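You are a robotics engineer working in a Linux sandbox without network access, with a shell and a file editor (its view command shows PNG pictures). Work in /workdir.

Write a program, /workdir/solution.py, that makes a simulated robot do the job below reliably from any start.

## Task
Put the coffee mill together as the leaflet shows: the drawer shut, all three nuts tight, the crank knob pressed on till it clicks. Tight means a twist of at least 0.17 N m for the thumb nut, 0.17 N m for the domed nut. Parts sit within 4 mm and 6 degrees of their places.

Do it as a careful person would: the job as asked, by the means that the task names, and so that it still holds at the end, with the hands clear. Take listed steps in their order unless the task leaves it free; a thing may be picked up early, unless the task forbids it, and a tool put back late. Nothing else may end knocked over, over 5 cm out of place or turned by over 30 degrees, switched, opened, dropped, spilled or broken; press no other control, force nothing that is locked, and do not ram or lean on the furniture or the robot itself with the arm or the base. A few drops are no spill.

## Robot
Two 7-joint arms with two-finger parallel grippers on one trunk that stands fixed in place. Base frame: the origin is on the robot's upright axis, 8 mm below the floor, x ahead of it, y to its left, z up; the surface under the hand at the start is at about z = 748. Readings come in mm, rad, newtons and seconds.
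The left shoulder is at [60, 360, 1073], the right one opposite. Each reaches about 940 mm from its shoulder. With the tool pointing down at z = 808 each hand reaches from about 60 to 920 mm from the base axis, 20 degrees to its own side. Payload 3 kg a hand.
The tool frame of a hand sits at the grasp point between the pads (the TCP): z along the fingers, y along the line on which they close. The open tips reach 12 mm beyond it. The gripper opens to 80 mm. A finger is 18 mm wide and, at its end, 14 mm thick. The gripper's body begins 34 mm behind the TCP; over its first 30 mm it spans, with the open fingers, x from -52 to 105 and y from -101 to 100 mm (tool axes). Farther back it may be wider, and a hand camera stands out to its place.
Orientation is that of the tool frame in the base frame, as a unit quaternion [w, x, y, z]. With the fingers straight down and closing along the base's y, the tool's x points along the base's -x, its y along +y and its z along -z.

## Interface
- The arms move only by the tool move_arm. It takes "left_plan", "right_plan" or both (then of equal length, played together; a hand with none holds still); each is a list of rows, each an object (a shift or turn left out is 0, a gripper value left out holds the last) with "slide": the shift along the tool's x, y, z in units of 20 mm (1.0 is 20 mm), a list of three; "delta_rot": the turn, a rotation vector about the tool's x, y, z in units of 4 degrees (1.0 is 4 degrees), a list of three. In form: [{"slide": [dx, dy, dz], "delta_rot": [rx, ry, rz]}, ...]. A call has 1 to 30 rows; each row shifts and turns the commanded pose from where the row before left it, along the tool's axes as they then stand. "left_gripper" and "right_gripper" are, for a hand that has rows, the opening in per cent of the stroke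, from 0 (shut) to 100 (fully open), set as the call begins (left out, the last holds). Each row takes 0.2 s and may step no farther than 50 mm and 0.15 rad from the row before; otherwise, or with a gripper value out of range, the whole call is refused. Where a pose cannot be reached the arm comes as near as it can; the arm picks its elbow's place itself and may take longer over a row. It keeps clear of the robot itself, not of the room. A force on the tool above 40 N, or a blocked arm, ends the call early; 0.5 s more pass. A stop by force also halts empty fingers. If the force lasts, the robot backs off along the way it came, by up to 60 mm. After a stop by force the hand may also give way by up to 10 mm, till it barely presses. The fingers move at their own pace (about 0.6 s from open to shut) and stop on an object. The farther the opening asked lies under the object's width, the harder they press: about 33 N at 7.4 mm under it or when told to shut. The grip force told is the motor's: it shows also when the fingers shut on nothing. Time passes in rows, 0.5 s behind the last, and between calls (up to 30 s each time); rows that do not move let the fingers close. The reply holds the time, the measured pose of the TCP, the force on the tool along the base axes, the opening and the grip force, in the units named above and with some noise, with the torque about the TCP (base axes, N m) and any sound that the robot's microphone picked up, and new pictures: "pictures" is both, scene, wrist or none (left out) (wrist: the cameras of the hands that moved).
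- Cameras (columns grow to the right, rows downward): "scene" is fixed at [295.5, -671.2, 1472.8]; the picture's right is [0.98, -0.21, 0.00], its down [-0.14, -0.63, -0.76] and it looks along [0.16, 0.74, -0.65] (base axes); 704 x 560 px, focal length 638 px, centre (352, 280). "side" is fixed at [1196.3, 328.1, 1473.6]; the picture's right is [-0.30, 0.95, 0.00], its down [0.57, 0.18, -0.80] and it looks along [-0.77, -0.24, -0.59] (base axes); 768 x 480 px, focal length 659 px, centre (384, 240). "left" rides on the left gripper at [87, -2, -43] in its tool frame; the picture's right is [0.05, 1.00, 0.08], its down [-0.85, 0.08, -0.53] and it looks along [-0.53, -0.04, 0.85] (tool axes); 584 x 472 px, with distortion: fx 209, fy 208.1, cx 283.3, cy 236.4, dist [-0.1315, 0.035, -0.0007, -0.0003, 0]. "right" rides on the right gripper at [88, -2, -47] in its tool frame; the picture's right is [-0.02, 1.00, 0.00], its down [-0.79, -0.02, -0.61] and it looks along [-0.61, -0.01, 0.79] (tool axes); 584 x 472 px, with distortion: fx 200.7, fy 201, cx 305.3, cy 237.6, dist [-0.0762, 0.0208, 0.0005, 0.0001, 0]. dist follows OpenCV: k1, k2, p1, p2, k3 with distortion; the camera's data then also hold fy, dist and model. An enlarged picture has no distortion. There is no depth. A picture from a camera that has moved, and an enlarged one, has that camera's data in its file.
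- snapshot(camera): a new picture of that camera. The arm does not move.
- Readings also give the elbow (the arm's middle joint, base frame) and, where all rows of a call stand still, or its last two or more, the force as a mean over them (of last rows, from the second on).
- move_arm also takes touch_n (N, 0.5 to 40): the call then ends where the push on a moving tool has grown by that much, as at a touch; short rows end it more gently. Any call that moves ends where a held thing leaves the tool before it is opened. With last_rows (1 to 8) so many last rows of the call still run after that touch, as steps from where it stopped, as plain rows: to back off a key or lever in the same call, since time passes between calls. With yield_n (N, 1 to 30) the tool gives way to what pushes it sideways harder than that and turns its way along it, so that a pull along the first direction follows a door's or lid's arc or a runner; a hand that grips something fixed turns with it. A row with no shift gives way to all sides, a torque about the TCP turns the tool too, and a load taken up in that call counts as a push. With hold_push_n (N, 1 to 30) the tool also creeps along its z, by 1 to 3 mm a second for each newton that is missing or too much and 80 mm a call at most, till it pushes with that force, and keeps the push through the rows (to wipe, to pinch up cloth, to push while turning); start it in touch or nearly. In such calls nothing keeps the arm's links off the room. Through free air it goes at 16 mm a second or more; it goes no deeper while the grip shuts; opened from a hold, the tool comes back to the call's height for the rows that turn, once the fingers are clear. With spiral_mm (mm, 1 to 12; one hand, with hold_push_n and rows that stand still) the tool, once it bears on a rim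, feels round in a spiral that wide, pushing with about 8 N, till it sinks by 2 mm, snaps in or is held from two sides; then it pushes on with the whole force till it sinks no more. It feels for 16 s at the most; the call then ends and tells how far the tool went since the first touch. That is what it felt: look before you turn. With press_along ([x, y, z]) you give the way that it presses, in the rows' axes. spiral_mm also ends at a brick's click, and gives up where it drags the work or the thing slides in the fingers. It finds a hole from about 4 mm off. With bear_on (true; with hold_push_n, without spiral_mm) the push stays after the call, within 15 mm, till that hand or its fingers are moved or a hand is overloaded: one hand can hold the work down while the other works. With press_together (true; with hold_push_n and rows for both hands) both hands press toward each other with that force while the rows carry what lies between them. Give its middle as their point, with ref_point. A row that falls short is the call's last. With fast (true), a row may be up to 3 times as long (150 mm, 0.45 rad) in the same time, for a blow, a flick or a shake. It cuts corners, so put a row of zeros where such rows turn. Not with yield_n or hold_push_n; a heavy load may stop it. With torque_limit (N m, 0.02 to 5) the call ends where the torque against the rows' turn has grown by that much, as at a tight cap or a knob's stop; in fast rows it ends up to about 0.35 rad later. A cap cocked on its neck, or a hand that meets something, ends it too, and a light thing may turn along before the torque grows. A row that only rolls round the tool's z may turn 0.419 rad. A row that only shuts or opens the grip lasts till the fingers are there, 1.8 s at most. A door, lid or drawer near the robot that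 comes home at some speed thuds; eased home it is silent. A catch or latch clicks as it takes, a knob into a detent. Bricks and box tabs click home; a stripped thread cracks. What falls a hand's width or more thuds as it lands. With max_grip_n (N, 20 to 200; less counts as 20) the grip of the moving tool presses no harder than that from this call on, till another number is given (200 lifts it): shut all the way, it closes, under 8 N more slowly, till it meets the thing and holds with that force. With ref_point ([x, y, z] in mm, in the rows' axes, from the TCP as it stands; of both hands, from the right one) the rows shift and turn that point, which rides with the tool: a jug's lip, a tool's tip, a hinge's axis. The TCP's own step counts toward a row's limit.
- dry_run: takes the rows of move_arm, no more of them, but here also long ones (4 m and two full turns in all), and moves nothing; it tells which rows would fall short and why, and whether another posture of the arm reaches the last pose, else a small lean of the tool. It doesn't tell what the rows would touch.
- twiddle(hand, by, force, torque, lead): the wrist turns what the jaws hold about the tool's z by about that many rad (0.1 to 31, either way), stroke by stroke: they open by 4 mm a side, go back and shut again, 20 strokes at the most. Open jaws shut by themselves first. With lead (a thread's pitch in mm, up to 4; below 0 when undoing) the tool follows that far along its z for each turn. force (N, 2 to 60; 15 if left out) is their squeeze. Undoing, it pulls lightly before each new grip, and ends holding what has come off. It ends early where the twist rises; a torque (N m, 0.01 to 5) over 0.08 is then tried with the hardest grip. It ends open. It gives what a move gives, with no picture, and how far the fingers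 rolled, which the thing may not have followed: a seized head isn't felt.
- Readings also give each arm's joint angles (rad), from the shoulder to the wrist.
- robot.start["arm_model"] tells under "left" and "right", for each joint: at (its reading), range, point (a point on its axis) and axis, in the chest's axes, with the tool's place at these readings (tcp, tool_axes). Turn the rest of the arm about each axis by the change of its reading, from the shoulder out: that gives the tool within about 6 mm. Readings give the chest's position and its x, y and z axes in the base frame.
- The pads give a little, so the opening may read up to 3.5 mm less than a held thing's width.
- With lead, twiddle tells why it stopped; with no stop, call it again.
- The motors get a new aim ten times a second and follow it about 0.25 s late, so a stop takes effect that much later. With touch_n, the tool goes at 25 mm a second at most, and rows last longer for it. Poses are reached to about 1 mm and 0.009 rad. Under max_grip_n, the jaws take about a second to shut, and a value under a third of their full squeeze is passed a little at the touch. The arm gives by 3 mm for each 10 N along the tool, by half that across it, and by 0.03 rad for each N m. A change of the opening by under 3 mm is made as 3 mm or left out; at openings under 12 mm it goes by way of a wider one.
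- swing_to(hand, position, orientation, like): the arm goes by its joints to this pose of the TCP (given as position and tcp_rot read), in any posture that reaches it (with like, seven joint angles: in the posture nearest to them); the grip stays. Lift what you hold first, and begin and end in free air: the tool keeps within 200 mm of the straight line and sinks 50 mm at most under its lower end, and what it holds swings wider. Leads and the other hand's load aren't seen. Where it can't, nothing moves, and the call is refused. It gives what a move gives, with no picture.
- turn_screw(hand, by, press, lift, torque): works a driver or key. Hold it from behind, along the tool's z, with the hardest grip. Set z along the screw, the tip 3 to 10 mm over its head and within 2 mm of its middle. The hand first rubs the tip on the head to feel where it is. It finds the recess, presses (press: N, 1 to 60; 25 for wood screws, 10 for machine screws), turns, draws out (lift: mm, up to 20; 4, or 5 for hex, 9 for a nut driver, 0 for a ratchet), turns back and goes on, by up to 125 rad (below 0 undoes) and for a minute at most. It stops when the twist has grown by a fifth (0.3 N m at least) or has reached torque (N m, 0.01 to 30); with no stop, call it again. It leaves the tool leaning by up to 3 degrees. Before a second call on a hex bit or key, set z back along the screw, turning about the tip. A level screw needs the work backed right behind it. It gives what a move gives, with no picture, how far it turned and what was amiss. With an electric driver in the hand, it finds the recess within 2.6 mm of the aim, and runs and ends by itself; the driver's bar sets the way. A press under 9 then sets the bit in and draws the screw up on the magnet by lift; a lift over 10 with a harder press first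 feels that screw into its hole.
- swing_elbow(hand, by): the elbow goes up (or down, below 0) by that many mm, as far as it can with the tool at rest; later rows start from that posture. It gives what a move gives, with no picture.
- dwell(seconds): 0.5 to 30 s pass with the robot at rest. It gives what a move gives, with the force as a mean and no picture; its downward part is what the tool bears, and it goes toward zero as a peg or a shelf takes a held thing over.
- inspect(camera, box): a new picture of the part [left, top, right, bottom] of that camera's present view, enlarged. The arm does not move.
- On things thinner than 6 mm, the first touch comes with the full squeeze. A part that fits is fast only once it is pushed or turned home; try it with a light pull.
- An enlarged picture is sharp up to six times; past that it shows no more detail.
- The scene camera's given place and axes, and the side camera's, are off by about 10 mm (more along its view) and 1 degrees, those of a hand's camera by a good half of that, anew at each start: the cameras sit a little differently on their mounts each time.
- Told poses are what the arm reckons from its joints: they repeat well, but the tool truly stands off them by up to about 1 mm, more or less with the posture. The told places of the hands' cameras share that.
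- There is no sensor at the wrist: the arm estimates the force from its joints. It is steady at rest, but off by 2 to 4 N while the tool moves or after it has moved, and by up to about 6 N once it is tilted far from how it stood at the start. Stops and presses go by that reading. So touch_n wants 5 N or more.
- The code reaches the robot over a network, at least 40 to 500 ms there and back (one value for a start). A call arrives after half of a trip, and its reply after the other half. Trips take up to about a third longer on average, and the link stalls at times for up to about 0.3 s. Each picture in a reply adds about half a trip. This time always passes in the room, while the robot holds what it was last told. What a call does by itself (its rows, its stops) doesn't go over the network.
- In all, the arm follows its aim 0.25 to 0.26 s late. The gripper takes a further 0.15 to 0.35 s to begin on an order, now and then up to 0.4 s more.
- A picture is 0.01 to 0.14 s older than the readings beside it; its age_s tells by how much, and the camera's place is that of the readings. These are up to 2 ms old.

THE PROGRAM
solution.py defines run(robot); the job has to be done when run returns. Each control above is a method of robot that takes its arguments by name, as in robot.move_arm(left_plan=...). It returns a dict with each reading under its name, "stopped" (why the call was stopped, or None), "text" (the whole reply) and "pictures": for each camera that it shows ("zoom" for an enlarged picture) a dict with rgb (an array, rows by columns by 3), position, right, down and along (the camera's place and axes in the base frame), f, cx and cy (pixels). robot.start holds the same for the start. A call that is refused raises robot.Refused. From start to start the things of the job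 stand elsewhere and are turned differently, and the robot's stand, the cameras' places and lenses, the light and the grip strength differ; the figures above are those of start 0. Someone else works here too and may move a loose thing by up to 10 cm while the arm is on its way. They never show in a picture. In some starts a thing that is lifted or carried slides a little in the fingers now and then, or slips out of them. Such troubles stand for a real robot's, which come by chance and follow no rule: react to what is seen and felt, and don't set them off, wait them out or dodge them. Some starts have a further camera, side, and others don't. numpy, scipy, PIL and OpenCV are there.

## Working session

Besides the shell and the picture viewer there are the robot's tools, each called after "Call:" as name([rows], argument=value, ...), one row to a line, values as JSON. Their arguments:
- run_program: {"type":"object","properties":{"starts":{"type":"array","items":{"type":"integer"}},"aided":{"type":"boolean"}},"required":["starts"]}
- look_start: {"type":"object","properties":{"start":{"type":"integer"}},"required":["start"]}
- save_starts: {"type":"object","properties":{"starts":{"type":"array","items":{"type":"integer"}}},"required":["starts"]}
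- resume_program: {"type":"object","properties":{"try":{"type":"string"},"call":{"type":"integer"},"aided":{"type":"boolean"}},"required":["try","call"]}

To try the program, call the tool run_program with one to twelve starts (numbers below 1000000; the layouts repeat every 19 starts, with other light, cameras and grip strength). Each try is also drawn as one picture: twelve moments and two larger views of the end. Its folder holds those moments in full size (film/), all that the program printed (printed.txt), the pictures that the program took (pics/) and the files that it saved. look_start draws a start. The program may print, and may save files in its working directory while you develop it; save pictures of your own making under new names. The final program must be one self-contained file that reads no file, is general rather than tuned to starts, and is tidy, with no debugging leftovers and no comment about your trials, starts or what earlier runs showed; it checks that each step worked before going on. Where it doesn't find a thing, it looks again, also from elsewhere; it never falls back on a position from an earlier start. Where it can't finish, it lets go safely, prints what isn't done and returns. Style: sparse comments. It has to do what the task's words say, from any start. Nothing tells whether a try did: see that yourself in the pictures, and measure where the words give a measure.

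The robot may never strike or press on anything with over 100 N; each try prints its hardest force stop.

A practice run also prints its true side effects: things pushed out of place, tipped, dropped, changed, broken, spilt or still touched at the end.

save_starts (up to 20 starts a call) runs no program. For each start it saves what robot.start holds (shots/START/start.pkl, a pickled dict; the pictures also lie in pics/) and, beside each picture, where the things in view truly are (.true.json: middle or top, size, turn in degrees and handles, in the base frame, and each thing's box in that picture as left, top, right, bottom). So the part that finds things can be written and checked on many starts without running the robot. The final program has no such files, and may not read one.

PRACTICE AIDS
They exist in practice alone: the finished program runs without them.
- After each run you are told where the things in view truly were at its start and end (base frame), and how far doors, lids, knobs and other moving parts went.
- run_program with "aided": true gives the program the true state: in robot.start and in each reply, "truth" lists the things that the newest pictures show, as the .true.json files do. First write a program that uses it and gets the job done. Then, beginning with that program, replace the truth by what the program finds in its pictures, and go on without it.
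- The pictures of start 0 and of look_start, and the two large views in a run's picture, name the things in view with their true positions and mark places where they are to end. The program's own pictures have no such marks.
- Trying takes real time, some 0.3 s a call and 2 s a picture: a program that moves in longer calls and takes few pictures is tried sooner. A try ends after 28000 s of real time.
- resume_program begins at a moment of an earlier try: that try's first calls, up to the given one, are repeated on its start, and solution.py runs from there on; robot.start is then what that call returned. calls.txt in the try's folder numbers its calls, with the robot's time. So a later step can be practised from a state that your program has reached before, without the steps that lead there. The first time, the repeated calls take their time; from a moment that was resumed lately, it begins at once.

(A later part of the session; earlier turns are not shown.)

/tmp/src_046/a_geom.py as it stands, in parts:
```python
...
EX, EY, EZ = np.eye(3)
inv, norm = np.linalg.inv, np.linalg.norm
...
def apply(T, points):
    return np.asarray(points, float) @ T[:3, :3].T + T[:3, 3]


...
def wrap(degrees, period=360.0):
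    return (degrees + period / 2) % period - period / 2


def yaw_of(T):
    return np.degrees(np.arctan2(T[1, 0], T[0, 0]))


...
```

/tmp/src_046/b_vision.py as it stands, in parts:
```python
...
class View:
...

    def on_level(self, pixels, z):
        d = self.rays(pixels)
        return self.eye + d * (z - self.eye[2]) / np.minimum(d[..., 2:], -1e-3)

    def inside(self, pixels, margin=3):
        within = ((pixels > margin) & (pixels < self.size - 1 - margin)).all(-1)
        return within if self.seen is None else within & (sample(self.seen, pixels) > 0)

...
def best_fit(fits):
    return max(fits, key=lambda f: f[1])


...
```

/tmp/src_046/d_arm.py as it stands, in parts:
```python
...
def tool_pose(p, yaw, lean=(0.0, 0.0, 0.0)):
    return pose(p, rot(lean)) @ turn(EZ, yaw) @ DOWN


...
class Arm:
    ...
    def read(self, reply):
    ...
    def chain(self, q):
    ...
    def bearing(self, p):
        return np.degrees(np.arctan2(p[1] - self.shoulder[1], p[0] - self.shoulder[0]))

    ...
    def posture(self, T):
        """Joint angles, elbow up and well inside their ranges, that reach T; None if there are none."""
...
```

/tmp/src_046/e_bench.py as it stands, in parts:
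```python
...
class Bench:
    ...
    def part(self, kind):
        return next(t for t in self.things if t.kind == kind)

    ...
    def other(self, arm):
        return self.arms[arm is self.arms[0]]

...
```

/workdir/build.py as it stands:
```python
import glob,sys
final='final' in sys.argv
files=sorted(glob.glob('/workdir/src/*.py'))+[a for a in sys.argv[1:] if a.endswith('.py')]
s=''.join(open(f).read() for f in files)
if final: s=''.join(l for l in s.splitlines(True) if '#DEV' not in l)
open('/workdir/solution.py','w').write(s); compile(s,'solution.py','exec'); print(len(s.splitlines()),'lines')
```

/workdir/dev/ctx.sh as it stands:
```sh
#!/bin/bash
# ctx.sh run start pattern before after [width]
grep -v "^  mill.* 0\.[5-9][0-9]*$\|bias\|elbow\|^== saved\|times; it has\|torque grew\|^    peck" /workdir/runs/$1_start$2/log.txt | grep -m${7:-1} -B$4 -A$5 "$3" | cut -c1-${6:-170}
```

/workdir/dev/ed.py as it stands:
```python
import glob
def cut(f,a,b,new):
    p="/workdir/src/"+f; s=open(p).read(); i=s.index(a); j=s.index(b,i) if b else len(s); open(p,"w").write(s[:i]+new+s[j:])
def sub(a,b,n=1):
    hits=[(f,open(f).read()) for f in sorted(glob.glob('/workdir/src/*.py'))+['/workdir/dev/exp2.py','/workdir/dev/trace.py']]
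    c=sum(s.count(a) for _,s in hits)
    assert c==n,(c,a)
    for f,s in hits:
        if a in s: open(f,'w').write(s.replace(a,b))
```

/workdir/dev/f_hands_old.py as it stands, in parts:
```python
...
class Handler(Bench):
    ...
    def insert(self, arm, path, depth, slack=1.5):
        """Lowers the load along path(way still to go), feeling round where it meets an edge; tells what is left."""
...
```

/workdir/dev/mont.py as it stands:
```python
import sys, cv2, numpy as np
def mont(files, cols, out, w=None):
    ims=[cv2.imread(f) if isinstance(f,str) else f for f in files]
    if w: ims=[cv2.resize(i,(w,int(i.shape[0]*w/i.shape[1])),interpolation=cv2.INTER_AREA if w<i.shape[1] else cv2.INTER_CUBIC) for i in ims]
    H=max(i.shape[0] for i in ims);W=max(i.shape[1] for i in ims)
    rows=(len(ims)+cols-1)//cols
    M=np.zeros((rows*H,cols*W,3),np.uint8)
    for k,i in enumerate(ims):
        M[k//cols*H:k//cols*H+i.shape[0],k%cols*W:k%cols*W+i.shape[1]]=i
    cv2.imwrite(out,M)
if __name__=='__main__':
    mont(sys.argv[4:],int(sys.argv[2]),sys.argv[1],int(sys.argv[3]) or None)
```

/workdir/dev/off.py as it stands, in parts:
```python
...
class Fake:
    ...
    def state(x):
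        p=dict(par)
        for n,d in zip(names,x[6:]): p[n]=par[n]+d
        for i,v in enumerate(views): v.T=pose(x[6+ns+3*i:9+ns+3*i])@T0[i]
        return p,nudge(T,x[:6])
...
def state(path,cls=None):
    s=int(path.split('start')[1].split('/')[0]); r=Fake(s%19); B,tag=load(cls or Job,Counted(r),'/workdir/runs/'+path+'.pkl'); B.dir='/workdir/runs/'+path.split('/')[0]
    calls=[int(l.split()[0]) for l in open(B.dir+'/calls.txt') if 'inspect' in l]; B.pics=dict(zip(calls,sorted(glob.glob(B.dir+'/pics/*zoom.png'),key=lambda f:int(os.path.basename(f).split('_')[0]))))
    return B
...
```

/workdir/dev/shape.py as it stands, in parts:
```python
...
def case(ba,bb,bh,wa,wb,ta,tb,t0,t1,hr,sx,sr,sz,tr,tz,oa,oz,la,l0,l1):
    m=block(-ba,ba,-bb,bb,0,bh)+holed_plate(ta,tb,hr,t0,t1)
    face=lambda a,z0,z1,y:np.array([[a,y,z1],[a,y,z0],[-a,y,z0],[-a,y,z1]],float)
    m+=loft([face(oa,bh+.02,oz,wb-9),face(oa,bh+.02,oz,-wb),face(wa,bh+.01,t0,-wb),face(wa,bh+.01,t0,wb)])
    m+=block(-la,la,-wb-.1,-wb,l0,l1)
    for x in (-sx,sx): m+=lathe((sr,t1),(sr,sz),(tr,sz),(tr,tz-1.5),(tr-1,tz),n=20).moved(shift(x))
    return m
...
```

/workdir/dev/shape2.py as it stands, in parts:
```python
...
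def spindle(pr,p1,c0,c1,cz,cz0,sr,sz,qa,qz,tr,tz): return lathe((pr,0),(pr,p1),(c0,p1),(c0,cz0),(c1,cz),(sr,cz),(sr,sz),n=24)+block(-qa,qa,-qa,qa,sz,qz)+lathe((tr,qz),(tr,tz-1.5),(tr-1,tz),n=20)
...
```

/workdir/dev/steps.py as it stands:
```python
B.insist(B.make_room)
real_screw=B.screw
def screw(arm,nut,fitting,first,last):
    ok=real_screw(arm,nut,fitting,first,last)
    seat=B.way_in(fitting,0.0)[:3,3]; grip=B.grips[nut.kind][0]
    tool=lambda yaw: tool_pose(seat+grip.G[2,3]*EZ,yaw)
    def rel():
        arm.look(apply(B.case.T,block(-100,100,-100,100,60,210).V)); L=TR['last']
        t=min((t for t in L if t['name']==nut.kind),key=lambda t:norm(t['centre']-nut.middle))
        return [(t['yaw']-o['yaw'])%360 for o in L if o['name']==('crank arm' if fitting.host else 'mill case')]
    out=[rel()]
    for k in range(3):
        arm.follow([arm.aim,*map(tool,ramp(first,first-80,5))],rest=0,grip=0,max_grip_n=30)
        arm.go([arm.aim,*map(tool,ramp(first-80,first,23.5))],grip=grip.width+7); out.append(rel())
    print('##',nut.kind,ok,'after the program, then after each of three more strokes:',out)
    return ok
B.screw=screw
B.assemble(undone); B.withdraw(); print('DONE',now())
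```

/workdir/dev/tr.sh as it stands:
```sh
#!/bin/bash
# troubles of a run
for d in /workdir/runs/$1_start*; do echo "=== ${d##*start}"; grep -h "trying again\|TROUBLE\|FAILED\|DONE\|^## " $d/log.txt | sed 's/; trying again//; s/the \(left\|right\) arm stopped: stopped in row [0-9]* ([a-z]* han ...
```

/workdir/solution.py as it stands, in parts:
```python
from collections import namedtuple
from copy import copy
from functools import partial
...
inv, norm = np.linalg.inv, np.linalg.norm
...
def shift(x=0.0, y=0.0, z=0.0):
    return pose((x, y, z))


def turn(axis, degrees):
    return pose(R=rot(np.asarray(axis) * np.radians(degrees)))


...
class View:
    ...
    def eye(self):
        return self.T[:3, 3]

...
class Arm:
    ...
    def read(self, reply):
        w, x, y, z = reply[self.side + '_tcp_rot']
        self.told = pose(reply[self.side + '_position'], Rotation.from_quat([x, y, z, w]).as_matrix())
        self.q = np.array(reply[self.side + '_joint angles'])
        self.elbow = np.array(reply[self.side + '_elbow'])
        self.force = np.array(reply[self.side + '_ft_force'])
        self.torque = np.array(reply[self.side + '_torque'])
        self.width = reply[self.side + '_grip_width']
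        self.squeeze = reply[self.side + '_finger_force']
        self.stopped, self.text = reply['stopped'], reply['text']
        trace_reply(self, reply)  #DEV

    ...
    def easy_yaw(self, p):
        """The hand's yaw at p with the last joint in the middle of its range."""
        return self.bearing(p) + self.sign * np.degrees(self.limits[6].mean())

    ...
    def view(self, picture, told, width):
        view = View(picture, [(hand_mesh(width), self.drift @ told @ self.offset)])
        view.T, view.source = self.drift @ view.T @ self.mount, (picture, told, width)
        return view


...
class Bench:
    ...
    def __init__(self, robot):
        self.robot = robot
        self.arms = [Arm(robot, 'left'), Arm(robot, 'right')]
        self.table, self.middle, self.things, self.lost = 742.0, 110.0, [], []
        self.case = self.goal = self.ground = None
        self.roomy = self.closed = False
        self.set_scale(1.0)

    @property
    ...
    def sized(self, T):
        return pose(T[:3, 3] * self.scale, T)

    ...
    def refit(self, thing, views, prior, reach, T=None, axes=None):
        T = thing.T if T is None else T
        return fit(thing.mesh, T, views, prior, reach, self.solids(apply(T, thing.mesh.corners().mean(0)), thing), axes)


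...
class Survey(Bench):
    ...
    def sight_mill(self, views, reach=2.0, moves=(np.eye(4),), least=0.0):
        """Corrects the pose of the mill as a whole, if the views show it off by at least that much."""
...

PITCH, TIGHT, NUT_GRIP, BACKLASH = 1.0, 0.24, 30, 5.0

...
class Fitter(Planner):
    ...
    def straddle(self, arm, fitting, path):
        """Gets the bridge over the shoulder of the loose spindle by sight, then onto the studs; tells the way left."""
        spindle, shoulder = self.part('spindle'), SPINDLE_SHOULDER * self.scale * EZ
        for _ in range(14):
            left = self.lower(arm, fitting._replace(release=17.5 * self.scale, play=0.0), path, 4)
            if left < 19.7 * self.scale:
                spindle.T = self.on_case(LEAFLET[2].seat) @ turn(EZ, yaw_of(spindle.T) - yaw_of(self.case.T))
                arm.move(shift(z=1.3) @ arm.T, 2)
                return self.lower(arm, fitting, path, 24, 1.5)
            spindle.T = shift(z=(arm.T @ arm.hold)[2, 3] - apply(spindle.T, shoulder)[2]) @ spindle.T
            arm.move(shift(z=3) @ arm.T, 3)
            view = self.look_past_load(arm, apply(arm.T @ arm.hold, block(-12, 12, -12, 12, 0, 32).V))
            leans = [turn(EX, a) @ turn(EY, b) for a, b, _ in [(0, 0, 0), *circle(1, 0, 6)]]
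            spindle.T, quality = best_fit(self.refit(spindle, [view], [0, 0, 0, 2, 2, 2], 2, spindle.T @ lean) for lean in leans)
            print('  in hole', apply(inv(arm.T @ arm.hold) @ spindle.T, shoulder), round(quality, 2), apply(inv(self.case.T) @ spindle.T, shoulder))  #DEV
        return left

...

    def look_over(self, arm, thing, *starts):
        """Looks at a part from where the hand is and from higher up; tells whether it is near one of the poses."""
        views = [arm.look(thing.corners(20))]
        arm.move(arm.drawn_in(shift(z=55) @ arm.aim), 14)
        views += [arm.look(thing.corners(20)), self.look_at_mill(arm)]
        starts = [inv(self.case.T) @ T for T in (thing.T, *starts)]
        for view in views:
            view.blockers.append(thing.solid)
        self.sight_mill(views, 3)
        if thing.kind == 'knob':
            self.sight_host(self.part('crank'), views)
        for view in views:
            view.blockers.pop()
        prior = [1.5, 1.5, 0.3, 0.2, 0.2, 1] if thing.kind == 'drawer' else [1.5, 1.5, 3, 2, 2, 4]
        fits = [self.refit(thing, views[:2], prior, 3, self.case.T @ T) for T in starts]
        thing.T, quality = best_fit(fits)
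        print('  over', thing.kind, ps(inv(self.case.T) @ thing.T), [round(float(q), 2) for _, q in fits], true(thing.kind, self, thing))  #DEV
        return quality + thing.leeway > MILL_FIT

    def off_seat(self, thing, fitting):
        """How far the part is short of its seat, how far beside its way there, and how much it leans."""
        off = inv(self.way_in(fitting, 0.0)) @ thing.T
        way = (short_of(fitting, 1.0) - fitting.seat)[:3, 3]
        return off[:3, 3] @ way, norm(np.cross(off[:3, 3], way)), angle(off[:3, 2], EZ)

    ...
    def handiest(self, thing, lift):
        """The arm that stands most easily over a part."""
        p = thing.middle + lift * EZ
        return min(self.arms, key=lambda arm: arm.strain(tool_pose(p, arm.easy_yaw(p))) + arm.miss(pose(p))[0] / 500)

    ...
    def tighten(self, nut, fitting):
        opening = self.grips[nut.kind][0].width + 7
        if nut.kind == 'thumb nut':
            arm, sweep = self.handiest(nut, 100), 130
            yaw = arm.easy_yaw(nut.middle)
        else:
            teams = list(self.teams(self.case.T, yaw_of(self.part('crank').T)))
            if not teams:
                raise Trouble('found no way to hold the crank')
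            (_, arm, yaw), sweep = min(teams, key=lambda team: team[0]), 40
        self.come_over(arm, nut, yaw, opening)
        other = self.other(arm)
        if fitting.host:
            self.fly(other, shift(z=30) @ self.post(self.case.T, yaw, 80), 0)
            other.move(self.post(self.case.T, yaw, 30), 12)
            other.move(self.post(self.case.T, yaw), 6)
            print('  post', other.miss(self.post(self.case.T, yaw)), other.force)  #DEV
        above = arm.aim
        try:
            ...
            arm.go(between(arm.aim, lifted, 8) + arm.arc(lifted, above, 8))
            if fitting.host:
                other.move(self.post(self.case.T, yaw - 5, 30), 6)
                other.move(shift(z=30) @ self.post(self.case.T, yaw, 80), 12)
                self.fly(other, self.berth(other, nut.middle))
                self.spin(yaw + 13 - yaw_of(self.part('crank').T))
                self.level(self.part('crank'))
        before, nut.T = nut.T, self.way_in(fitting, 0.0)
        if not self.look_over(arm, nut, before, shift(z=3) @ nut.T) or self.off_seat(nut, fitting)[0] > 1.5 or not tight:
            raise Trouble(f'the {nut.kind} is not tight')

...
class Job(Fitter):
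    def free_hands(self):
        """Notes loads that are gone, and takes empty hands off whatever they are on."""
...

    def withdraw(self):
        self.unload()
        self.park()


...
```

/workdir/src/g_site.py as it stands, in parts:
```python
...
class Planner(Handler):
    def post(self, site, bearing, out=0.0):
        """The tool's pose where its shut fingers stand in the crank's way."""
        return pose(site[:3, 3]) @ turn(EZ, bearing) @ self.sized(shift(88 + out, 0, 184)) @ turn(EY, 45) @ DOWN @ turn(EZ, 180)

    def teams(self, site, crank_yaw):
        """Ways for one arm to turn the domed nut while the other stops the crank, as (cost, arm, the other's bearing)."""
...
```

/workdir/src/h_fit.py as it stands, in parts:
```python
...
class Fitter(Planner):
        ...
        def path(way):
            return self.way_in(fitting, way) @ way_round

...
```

```bash
cd /workdir && dev/tr.sh 052 | sed 's/after the program, then after each of three more strokes//' | cut -c1-220; grep -h "^##" runs/052_*/log.txt | sed 's/after the program, then after each of three more strokes//' | wc -l; tail -30 runs/052_start108/log.txt | cut -c1-220; grep -h "heard" runs/052_*/log.txt | sed 's/.*heard/heard/' | sort | uniq -c
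```

```text
=== 107
## thumb nut True : [[33.0], [32.0], [32.0], [32.0]]
## thumb nut True : [[130.0], [129.0], [129.0], [128.0]]
## domed nut True : [[219.0], [216.0], [214.0], [214.0]]
DONE t=1669 n=818
=== 108
SLIP t=155 n=82 make_room>move_in>put_aside>carry>travel>fly>go 
## thumb nut True : [[231.0], [231.0], [230.0], [230.0]]
min() iterable argument is empty t=936 n=497 fit_part 
min() iterable argument is empty t=997 n=541 fit_part 
min() iterable argument is empty t=1057 n=585 fit_part 
min() iterable argument is empty t=1125 n=631 fit_part 
min() iterable argument is empty t=1186 n=675 fit_part 
min() iterable argument is empty t=1254 n=720 fit_part 
min() iterable argument is empty t=1316 n=764 fit_part 
min() iterable argument is empty t=1378 n=808 fit_part 
min() iterable argument is empty t=1440 n=852 fit_part 
min() iterable argument is empty t=1503 n=896 fit_part 
FAILED t=1503 n=896 Traceback (most recent call last):
=== 109
## thumb nut True : [[6.0], [6.0], [5.0], [5.0]]
## thumb nut True : [[75.0], [74.0], [74.0], [73.0]]
## domed nut True : [[286.0], [285.0], [286.0], [284.0]]
DONE t=1598 n=872
=== 110
## thumb nut True : [[58.0], [58.0], [57.0], [57.0]]
the domed nut is not where it was t=718 n=366 fit_part>fetch>get_at>uncover>put_aside>carry>take 
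## thumb nut True : [[70.0], [70.0], [69.0], [69.0]]
the right arm stopped: stopped in row 4 (left hand): the arm was blocked (arm near the other arm); the commanded pose is now the m t=1335 n=703 fit_part 
## domed nut True : [[148.0], [148.0], [146.0], [146.0]]
DONE t=1684 n=892
=== 111
the drawer is not where it was t=214 n=95 make_room>move_in>put_aside>carry>take 
## thumb nut True : [[332.0], [331.0], [330.0], [329.0]]
## thumb nut True : [[255.0], [254.0], [254.0], [253.0]]
SLIP t=1272 n=594 fit_part>line_up>travel>fly>go 
## domed nut True : [[213.0], [212.0], [210.0], [210.0]]
DONE t=1936 n=915
=== 112
## thumb nut True : [[172.0], [172.0], [171.0], [171.0]]
## thumb nut True : [[14.0], [13.0], [13.0], [12.0]]
the lid is not where it was t=994 n=460 fit_part>fetch>take 
## domed nut True : [[127.0], [127.0], [126.0], [126.0]]
DONE t=1788 n=854
=== 113
## thumb nut True : [[280.0], [280.0], [279.0], [278.0]]
## thumb nut True : [[218.0], [217.0], [217.0], [218.0]]
the mill is not where it was t=968 n=447 fit_part 
## thumb nut True : [[206.0], [205.0], [204.0], [204.0]]
## domed nut True : [[147.0], [140.0], [140.0], [140.0]]
DONE t=1853 n=895
=== 117
## thumb nut True : [[241.0], [241.0], [240.0], [240.0]]
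## thumb nut True : [[37.0], [36.0], [36.0], [35.0]]
## domed nut True : [[128.0], [121.0], [115.0], [113.0]]
DONE t=1456 n=815
23
   stroke 4 -0.6 21.3 [-1.   2.6 -0.1] -0.02 True
   > 1485.0 left stopped in row 4 (left hand): the torque grew by the amount asked; the commanded pose is now the measured one
   stroke 4 -0.6 21.3 [ 0.2  1.  -0.6] 0.0 True
   stroke 80 -0.6 21.6 [ 1.   1.9 -0.4] 0.18 False
   stroke 80 -0.6 21.6 [-0.9  2.6  0. ] 0.32 False
Traceback (most recent call last):
  File "solution.py", line 2480, in fit_part
    finish[fitting.kind](thing, fitting)
    ~~~~~~~~~~~~~~~~~~~~^^^^^^^^^^^^^^^^
  File "solution.py", line 2357, in tighten
    tight = self.screw(arm, nut, fitting, yaw + sweep, yaw - sweep)
  File "<string>", line 11, in screw
  File "<string>", line 9, in rel
ValueError: min() iterable argument is empty

min() iterable argument is empty; trying again
!! TROUBLE t=1503 n=896 fit_part 
== saved 896 (8, None) t=1503 n=896
FAILED t=1503 n=896 Traceback (most recent call last):
  File "solution.py", line 2592, in run
    if C.get('EXEC'): exec(open('/workdir/dev/steps.py').read(),{**globals(),**locals()})
                      ~~~~^^^^^^^^^^^^^^^^^^^^^^^^^^^^^^^^^^^^^^^^^^^^^^^^^^^^^^^^^^^^^^^
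  File "<string>", line 18, in <module>
  File "solution.py", line 2488, in assemble
    self.insist(self.fit_part, undone[0])
    ~~~~~~~~~~~^^^^^^^^^^^^^^^^^^^^^^^^^^
  File "solution.py", line 2472, in insist
    raise Trouble(str(last))
<run_path>.Trouble: min() iterable argument is empty

      7 heard: snap
```

```bash
cd /workdir && dev/ctx.sh 052 110 "near the other" 8 8 260; echo ------; dev/ctx.sh 052 113 "the mill is not where" 14 14 200; echo; grep -h "  mill" runs/052_start113/log.txt | awk '{for(i=1;i<=NF;i++) if($i=="yaw" && ($(i+1)>1 || $(i+1)<-1)) print}'; grep -h "  width" runs/052_start113/log.txt | tail -1; for s in 107 109 110 111 112 113 117; do echo $s; grep -A1 "^## thumb" runs/052_start$s/log.txt | grep mill; done
```

```text
  host [-0.   -0.   52.67] yaw 6.8 tilt 0.2 [  0.43   0.29 192.67] [(-74, 0.64), (-93, 0.59), (-59, 0.61), (-104, 0.59), (-43, 0.6), (-25, 0.59)] T:spi yaw 16
  inhand [0.12 0.5  0.2 ] yaw 0.1 tilt 0.0 0.65 19.2 vs grip [-0.49  0.28 -0.28] yaw -0.3 tilt 0.3
  down to 5.33 [-0.47 -0.1 ] [ 1.  -1.2 -0.5] t=1301 n=685
  over domed nut [ -0.29  -0.16 183.22] yaw 180.0 tilt 0.3 [0.67, 0.66, 0.67, 0.67] T: d[ 0.06 -0.28  0.38] yaw -110 tilt 0
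 mounted domed nut [5.37 0.8  0.27] t=1307 n=691
   > 1314.7 right right hand out of reach, approached as far as the arm can: row 1
  come over [  0.01  -0.38 182.75] yaw 180.0 tilt 0.2 0.68
   > 1329.4 right right hand out of reach, approached as far as the arm can: row 1
   > 1334.6 right stopped in row 4 (left hand): the arm was blocked (arm near the other arm); the commanded pose is now the measured one
fit_part>tighten>move>go
the right arm stopped: stopped in row 4 (left hand): the arm was blocked (arm near the other arm); the commanded pose is now the measured one; trying again
!! TROUBLE t=1335 n=703 fit_part 
  on mill? [  0.13   0.04 182.31] yaw 0.1 tilt 0.3 0.67
  come over [ -0.08  -0.14 182.74] yaw 0.1 tilt 0.4 0.62
   > 1376.7 right right hand out of reach, approached as far as the arm can: row 1
  post (np.float64(0.7365664840571081), np.float64(0.23510849991285276)) [ 3.7  1.8 -1. ]
   stroke 80 4.9 19.9 [-1.7  0.4  2.6] 0.09 False
------
   stroke 260 3.7 22.0 [ 0.3 -1.4 -0.6] 0.02 False
   stroke 260 2.9 21.3 [-1.8  2.6 -0.9] -0.04 False
   stroke 260 2.2 21.3 [ 3.5  4.1 -0.6] 0.06 False
   stroke 260 1.5 21.3 [5.1 3.  0.2] 0.0 False
   stroke 260 0.8 22.0 [-0.7  3.2  0.2] 0.0 False
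   stroke 260 0.1 21.7 [ 3.1  3.4 -0.3] 0.0 False
   stroke 1 -0.7 22.0 [-0.6  1.5  0.8] -0.15 True
   stroke 21 -0.7 21.3 [ 1.3  2.3 -0.1] -0.07 True
   stroke 80 -0.7 22.0 [6.8 7.9 0.1] 0.14 False
   stroke 80 -0.7 22.0 [ 3.9  9.7 -0.2] 0.26 False
   > 947.0 right stopped in row 16 (right hand): the held thing left the tool; the commanded pose is now the measured one
## thumb nut True after the program, then after each of three more strokes: [[218.0], [217.0], [217.0], [218.0]]
  mill [-0.41  1.   -0.3 ] yaw 0.6 tilt 0.0 0.12
fit_part>tighten>look_over>sight_mill
the mill is not where it was; trying again
!! TROUBLE t=968 n=447 fit_part 
  on mill? [-58.46   0.07 148.36] yaw -0.0 tilt 0.2 0.71
  come over [-57.75  -0.03 148.85] yaw -0.0 tilt 0.6 0.71
   stroke 260 0.2 21.3 [0.3 0.6 1.9] 0.02 False
   stroke 10 -0.5 21.3 [0.8 2.9 1. ] -0.07 True
   stroke 10 -0.5 21.3 [1.1 0.1 0.1] -0.19 True
   stroke 80 -0.5 21.3 [-1.4  3.4  1.7] -0.16 False
   stroke 80 -0.5 21.3 [4.4 4.5 0.2] -0.07 False
## thumb nut True after the program, then after each of three more strokes: [[206.0], [205.0], [204.0], [204.0]]
  over thumb nut [-57.63   0.06 149.1 ] yaw -0.6 tilt 0.8 [0.71, 0.72, 0.72] T: d[-1.26  1.13 -0.36] yaw -156 tilt 0
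take lid right 1.0 lean 0 open 14 t=1070 n=504
  see lid [ 417.25 -249.86  742.45] yaw -29.7 tilt 0.0 0.62 0.0
  see lid [ 417.5  -249.65  742.48] yaw -29.5 tilt 0.0 0.59 0.0
  width 11.5 11.8 33.1 z 0.6

  width 28.3 28.9 33.5 z 0.1
107
  mill [ 0.51  0.03 -0.35] yaw -0.4 tilt 0.0 0.7
  mill [-0.54 -0.53 -0.14] yaw 0.3 tilt 0.0 0.67
109
  mill [ 2.36 -1.34 -0.17] yaw 0.1 tilt 0.0 0.69
  mill [-0.95  1.4   0.01] yaw -0.5 tilt 0.0 0.67
110
  mill [ 1.14 -0.85  0.53] yaw -0.2 tilt 0.0 0.7
  mill [-0.68  0.18  0.26] yaw -0.2 tilt 0.0 0.64
111
  mill [ 0.32 -0.03 -0.01] yaw -0.2 tilt 0.0 0.67
  mill [-0.16 -0.31  0.1 ] yaw -0.2 tilt 0.0 0.68
112
  mill [0.29 0.05 0.  ] yaw 0.0 tilt 0.0 0.71
  mill [-0.23  0.49  0.13] yaw -0.2 tilt 0.0 0.71
113
  mill [ 1.03 -1.1   0.32] yaw -0.3 tilt 0.0 0.72
  mill [-0.41  1.   -0.3 ] yaw 0.6 tilt 0.0 0.12
  mill [-0.19  0.89  0.02] yaw -0.3 tilt 0.0 0.71
117
  mill [ 1.06 -0.14  0.32] yaw 0.2 tilt 0.0 0.64
  mill [-0.41  0.63 -0.08] yaw -0.2 tilt 0.0 0.63
```

```bash
cd /workdir && cat > /tmp/t1.py <<'EOF'
import sys,re; sys.path.insert(0,'/workdir/dev')
exec(open('/workdir/dev/off.py').read())
def pts(P): return np.vstack([np.linspace(p,q,12) for p,q in zip(P,P[1:])])
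def gap(B,arm,b,up):
    o=B.other(arm); site=B.case.T; nut=apply(site,[0,0,200*B.scale+up])
    q=o.posture(B.post(site,b)); _,p,ax=o.chain(q); _,r,_=arm.chain(arm.posture(tool_pose(nut,b)))
    T=pts([r[3],r[5],r[6],nut+100*EZ])
    return f"q5 {q[4]:.2f} q6 {q[5]:.2f} wrist {norm(T-p[5],axis=1).min():.0f} +side {norm(T-p[5]-90*ax[5],axis=1).min():.0f} -side {norm(T-p[5]+90*ax[5],axis=1).min():.0f}"
for d in sorted(glob.glob('runs/046_start*'))+sorted(glob.glob('runs/043_start*'))+sorted(glob.glob('runs/052_start*')):
    log=open(d+'/log.txt').read()
    for m in re.findall(r'== saved (\d+) \(2, \d+\)',log)[:1]:
        B=state(d[5:]+'/state_'+m); site=B.case.T; nut=apply(site,[0,0,200*B.scale])
        T=[]
        for cost,arm,b in B.teams(site,yaw_of(B.part('crank').T)):
            o=B.other(arm); aside=wrap(b-o.bearing(nut)-180)*o.sign
            if '052' not in d:
                if abs(wrap(aside,15))>1: continue
                cost+=abs(aside+10)/20-abs(aside+25)/20-4*max(abs(o.posture(B.post(site,b))[4])-1.4,0)
            T.append((cost,arm,b,aside))
        c,arm,b,aside=min(T,key=lambda t:t[0])
        print(d[5:],nut[:2].round(),arm.side[0],round(aside),gap(B,arm,b,15),'BLOCKED' if 'near the other' in log else '')
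EOF
python3 /tmp/t1.py
```

```text
046_start100 [538.  79.] l -15 q5 2.18 q6 0.16 wrist 192 +side 164 -side 251 
046_start101 [654.  77.] l -15 q5 1.90 q6 0.06 wrist 191 +side 143 -side 261 BLOCKED
046_start102 [661.  68.] l -15 q5 1.93 q6 0.03 wrist 183 +side 141 -side 250 
046_start103 [633.  53.] l -15 q5 2.09 q6 0.06 wrist 180 +side 152 -side 239 
046_start104 [642. -17.] r -15 q5 1.98 q6 0.12 wrist 189 +side 258 -side 144 
046_start105 [611. 308.] l 0 q5 -0.00 q6 -0.13 wrist 291 +side 287 -side 312 
046_start106 [609. 128.] l -15 q5 1.88 q6 0.07 wrist 198 +side 146 -side 270 
046_start95 [538. 129.] l -15 q5 2.05 q6 0.12 wrist 192 +side 154 -side 257 
046_start96 [613. 126.] r -15 q5 2.27 q6 0.21 wrist 172 +side 219 -side 156 
046_start97 [588. 285.] l -15 q5 1.26 q6 0.05 wrist 234 +side 154 -side 313 
046_start98 [479. 366.] l -15 q5 1.21 q6 0.04 wrist 233 +side 155 -side 311 
046_start99 [641. 318.] l -15 q5 0.90 q6 0.15 wrist 258 +side 180 -side 329 
043_start79 [480. 367.] l -15 q5 1.21 q6 0.04 wrist 233 +side 155 -side 311 BLOCKED
043_start83 [690.  72.] l -15 q5 1.75 q6 0.02 wrist 192 +side 133 -side 266 
043_start84 [633.  47.] l -15 q5 2.11 q6 0.07 wrist 180 +side 152 -side 237 
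043_start85 [640. -15.] r -15 q5 1.99 q6 0.12 wrist 189 +side 257 -side 144 
043_start87 [630. 139.] l -15 q5 1.76 q6 0.06 wrist 203 +side 142 -side 279 
043_start91 [538. 221.] l -15 q5 1.83 q6 0.01 wrist 193 +side 143 -side 265 
043_start93 [485.  61.] l -15 q5 2.19 q6 0.20 wrist 197 +side 168 -side 257 
052_start107 [550. 185.] l -22 q5 1.63 q6 0.25 wrist 215 +side 155 -side 289 
052_start109 [612. 105.] l -30 q5 1.54 q6 0.38 wrist 219 +side 163 -side 291 
052_start110 [535. 219.] l -22 q5 1.63 q6 0.24 wrist 211 +side 151 -side 285 BLOCKED
052_start111 [558. 185.] r -45 q5 1.45 q6 0.66 wrist 210 +side 272 -side 173 
052_start112 [484.  60.] l -45 q5 1.37 q6 0.65 wrist 221 +side 179 -side 284 
052_start113 [580. -35.] r -45 q5 1.35 q6 0.63 wrist 218 +side 283 -side 172 
052_start117 [483. 367.] l -22 q5 1.26 q6 0.24 wrist 232 +side 157 -side 309 
```

```bash
cd /workdir && for d in runs/052_start1{07,09,10,11,12,13,17} runs/043_start79; do echo $d; awk '/mounted domed/{p=1} p&&/stroke/{exit} p&&/elbow|post|near the/' $d/log.txt | cut -c1-110; done
```

```text
runs/052_start107
  elbow right -182 -181 [ 0.88  0.13 -0.13  2.3   1.64  0.34 -1.99] (np.float64(1.044212638115402), np.float64
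  post (np.float64(0.711984699965294), np.float64(0.10711103817837435)) [-0.6 -1.1  0.9]
runs/052_start109
  elbow right -209 -208 [ 0.77  0.15 -0.26  2.31  1.52  0.52 -2.03] (np.float64(2.430668751464801), np.float64
  post (np.float64(1.0799568866917904), np.float64(0.2879586368908137)) [-0.5  1.6 -0.6]
runs/052_start110
  elbow right 113 19 [ 0.09 -0.76 -0.07  2.56 -0.05  1.34  0.04] (np.float64(1.5535768633162532), np.float64(0
  elbow right -172 -172 [ 0.85  0.22 -0.04  2.23  1.68  0.33 -2.03] (np.float64(0.8605876399249657), np.float6
   > 1334.6 right stopped in row 4 (left hand): the arm was blocked (arm near the other arm); the commanded po
the right arm stopped: stopped in row 4 (left hand): the arm was blocked (arm near the other arm); the command
  elbow right -148 -148 [ 0.09  0.3   0.68  2.2   1.33  0.31 -1.95] (np.float64(1.7173224554836108), np.float6
  post (np.float64(0.7365664840571081), np.float64(0.23510849991285276)) [ 3.7  1.8 -1. ]
runs/052_start111
  elbow left 119 191 [ 0.64 -0.24 -0.77  2.7   1.1   0.66 -2.17] (np.float64(1.4255348835550146), np.float64(0
  post (np.float64(0.50138869349159), np.float64(0.3482194364145307)) [-1.5  0.5 -1.1]
runs/052_start112
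  elbow right -230 -230 [ 0.27 -0.05  0.1   2.5   1.21  0.79 -2.14] (np.float64(1.0141353659220114), np.float6
  post (np.float64(1.09544235527029), np.float64(0.200416398018994)) [ 1.4 -2.9  0. ]
runs/052_start113
  elbow left 240 239 [ 0.98  0.15 -0.69  2.33  1.32  0.82 -2.15] (np.float64(0.16894582275358114), np.float64(
  post (np.float64(0.5488330811195912), np.float64(0.1174642331961996)) [1.8 0.  1.1]
runs/052_start117
  post (np.float64(1.4205951496796652), np.float64(0.3874455016731366)) [-0.4  1.7  0.4]
runs/043_start79
  post (np.float64(1.0614128672793437), np.float64(0.15167458518146057)) [-0.8  2.6  2.2]
```

```bash
cd /workdir && cat > /tmp/e.py <<'EOF'
import sys; sys.path.insert(0,'/workdir/dev')
from ed import *
sub("PITCH, TIGHT, NUT_GRIP, BACKLASH = 1.0, 0.24, 30, 5.0","PITCH, TIGHT, NUT_GRIP, BACKLASH = 1.0, 0.24, 26, 5.0")
sub("""        self.roomy = self.closed = False
""","""        self.roomy = self.closed = False
        self.posts = []  # the bearings from which a hand has set out to stop the crank
""")
sub("""            (_, arm, yaw), sweep = min(teams, key=lambda team: team[0]), 40
""","""            _, arm, yaw = min(teams, key=lambda team: team[0] + 2 * sum(abs(wrap(team[2] - b)) < 12 for b in self.posts))
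            sweep, moves = 40, [np.eye(4)]
            self.posts.append(yaw)
""")
sub("""            arm, sweep = self.handiest(nut, 100), 130
            yaw = arm.easy_yaw(nut.middle)
""","""            arm, sweep, stud = self.handiest(nut, 100), 130, self.sized(fitting.seat)
            yaw = arm.easy_yaw(nut.middle)
            moves = [stud @ turn(EZ, -a) @ inv(stud) for a in range(0, 45, 4)]  # a tight nut may take the mill along
""")
sub("""        if not self.look_over(arm, nut, before, shift(z=3) @ nut.T) or self.off_seat(nut, fitting)[0] > 1.5 or not tight:
""","""        seen = self.look_over(arm, nut, before, shift(z=3) @ nut.T, moves=moves)
        if not seen or self.off_seat(nut, fitting)[0] > 1.5 or not tight:
""")
sub("def look_over(self, arm, thing, *starts):","def look_over(self, arm, thing, *starts, moves=(np.eye(4),)):")
sub("""            view.blockers.append(thing.solid)
        self.sight_mill(views, 3)
""","""            view.blockers.append(thing.solid)
        self.sight_mill(views, 3, moves)
""")
EOF
python3 /tmp/e.py && python3 build.py final && python3 -m pyflakes solution.py 2>&1 | head; grep -n "DEV\|trace_\|ps(\|now()\|true(\|save(\|traceback\|on_trouble" solution.py | grep -v "ps(\(self\|scale\)\|grips(\|maps(\|steps(" | head; grep -n "print(" solution.py; grep -n "#" solution.py | grep -v "# -----"; awk 'length>135' solution.py | wc -l
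python3 - <<'EOF'
import ast,re,collections
s=open('/workdir/solution.py').read(); t=ast.parse(s)
words=collections.Counter(re.findall(r'[A-Za-z_]\w*',s))
for n in ast.walk(t):
    if isinstance(n,(ast.FunctionDef,ast.ClassDef)) and words[n.name]<2: print('unused def',n.name)
for n in t.body:
    if isinstance(n,ast.Assign):
        for x in ast.walk(n.targets[0]):
            if isinstance(x,ast.Name) and words[x.id]<2: print('unused const',x.id)
    if isinstance(n,(ast.Import,ast.ImportFrom)):
        for a in n.names:
            if words[a.asname or a.name]<2: print('unused import',a.name)
stores=collections.Counter(); loads=collections.Counter()
for n in ast.walk(t):
    if isinstance(n,ast.Attribute): (stores if isinstance(n.ctx,ast.Store) else loads)[n.attr]+=1
print('attrs never read',[a for a in stores if not loads[a]])
for f in ast.walk(t):
    if isinstance(f,ast.FunctionDef):
        st={x.id for x in ast.walk(f) if isinstance(x,ast.Name) and isinstance(x.ctx,ast.Store)}|{a.arg for a in f.args.args}
        ld={x.id for x in ast.walk(f) if isinstance(x,ast.Name) and isinstance(x.ctx,ast.Load)}
        u=st-ld-{'_','self'}
        if u: print('unused locals',f.name,u)
import builtins,symtable
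def undefined(tab,top):
    for sy in tab.get_symbols():
        if sy.is_global() and sy.is_referenced() and sy.get_name() not in top and not hasattr(builtins,sy.get_name()): print('undefined',tab.get_name(),sy.get_name())
    for c in tab.get_children(): undefined(c,top)
T=symtable.symtable(s,'s','exec'); undefined(T,{x.get_name() for x in T.get_symbols() if x.is_assigned() or x.is_imported() or x.is_namespace()})
EOF
```

```text
2471 lines
python3.13: No module named pyflakes
2432:                print(f'{trouble}; trying again')
2465:        print('The mill is put together.')
2467:        print(f'Gave up: {trouble}. Not done: {", ".join(f.kind for f in undone)}.')
2471:        print(f'The hands are not clear: {trouble}.')
540:# the ways in which a part can lie, other than upright
556:# the ranges of log(red / green), log(green / blue) and log(brightness)
561:# where a part that lies on a wrong side can be pinched: x, y, z, its width there and the yaw of the pads
566:# the heights at which a fallen part may come to lie in or on another thing
570:# seat: the part's pose on the case; depth: its way in from the first contact; release: how far short of the seat the
571:# hand lets it go; slack: how far short it may come to rest; play: how far it may be turned while feeling for its way in
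590:# G: the tool's pose in the part's frame; exact: whether the part can be fitted from this grip
712:        # what the told poses are off by: in base axes, in the tool's and in the camera's
829:            step[:3, 3] = step[:3, 3].round(1)  # the robot takes shifts in tenths of a millimetre
917:        self.guesses = []  # where on the case it may have come to rest
918:        self.leeway = 0.0  # grows each time that it is missed and then found in the same place
969:# T: the part's pose, turned the way round that suits the grip; opening: of the fingers as they come or go
982:        self.posts = []  # the bearings from which a hand has set out to stop the crank
1132:# T: the pose at which the mesh meets this one view; pads: whether it is the mesh of the hand's own pads
1673:            ways = [(max(tilt, 90 * (tilt > 35)), pick) for tilt, pick in ways]  # by way of standing on its end
2008:            T = T @ shift(y=np.interp(way, [0, 5.5, 12], [0, -1, 3]))  # past the bridge, then inside the hopper's rim
2295:                    stroke(first - 80, 10)  # the pads slip before the thread is harmed
2305:            moves = [stud @ turn(EZ, -a) @ inv(stud) for a in range(0, 45, 4)]  # a tight nut may take the mill along
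1
unused def __add__
unused def on_level
attrs never read ['force', 'torque']
unused locals take {'hold', 'thing', 'lift'}
unused locals carry {'pick'}
unused locals shove {'thing'}
unused locals slide_case {'hold'}
unused locals straddle {'quality'}
```

```bash
cd /workdir && cat > /tmp/e.py <<'EOF'
import sys; sys.path.insert(0,'/workdir/dev')
from ed import *
cut('b_vision.py',"    def on_level(","    def inside(","")
sub("""        self.force = np.array(reply[self.side + '_ft_force'])
        self.torque = np.array(reply[self.side + '_torque'])
""","""        self.force = np.array(reply[self.side + '_ft_force'])  #DEV
        self.torque = np.array(reply[self.side + '_torque'])  #DEV
""")
sub("spindle.T, quality = best_fit(self.refit(spindle, [view], [0, 0, 0, 2, 2, 2], 2, spindle.T @ lean) for lean in leans)",
    "spindle.T = best_fit(self.refit(spindle, [view], [0, 0, 0, 2, 2, 2], 2, spindle.T @ lean) for lean in leans)[0]")
sub("shoulder), round(quality, 2), apply(inv(self.case.T) @ spindle.T, shoulder))","shoulder), apply(inv(self.case.T) @ spindle.T, shoulder))")
sub("""    def withdraw(self):
""","""    def withdraw(self):
        self.free_hands()
""")
sub("from collections import namedtuple\n",'''"""Puts the coffee mill together.

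The parts are found by fitting models of their edges to pictures from the hand cameras. The program clears room for
the case, then fits the parts in the leaflet's order. It checks each step by sight and feel, and where one has not
worked it finds the things again and repeats it.
"""
from collections import namedtuple
''')
EOF
python3 /tmp/e.py && python3 build.py final && head -20 solution.py && awk 'length>132 {print FILENAME": "FNR": "length}' solution.py; cp solution.py /tmp/final_1.py; cp -r src /tmp/src_final_1
```

```text
2472 lines
"""Puts the coffee mill together.

The parts are found by fitting models of their edges to pictures from the hand cameras. The program clears room for
the case, then fits the parts in the leaflet's order. It checks each step by sight and feel, and where one has not
worked it finds the things again and repeats it.
"""
from collections import namedtuple
from copy import copy
from functools import partial
from itertools import islice

import cv2
import numpy as np
from scipy.spatial import cKDTree
from scipy.spatial.transform import Rotation

EX, EY, EZ = np.eye(3)
inv, norm = np.linalg.inv, np.linalg.norm


solution.py: 1163: 136
solution.py: 1663: 134
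solution.py: 1727: 133
```

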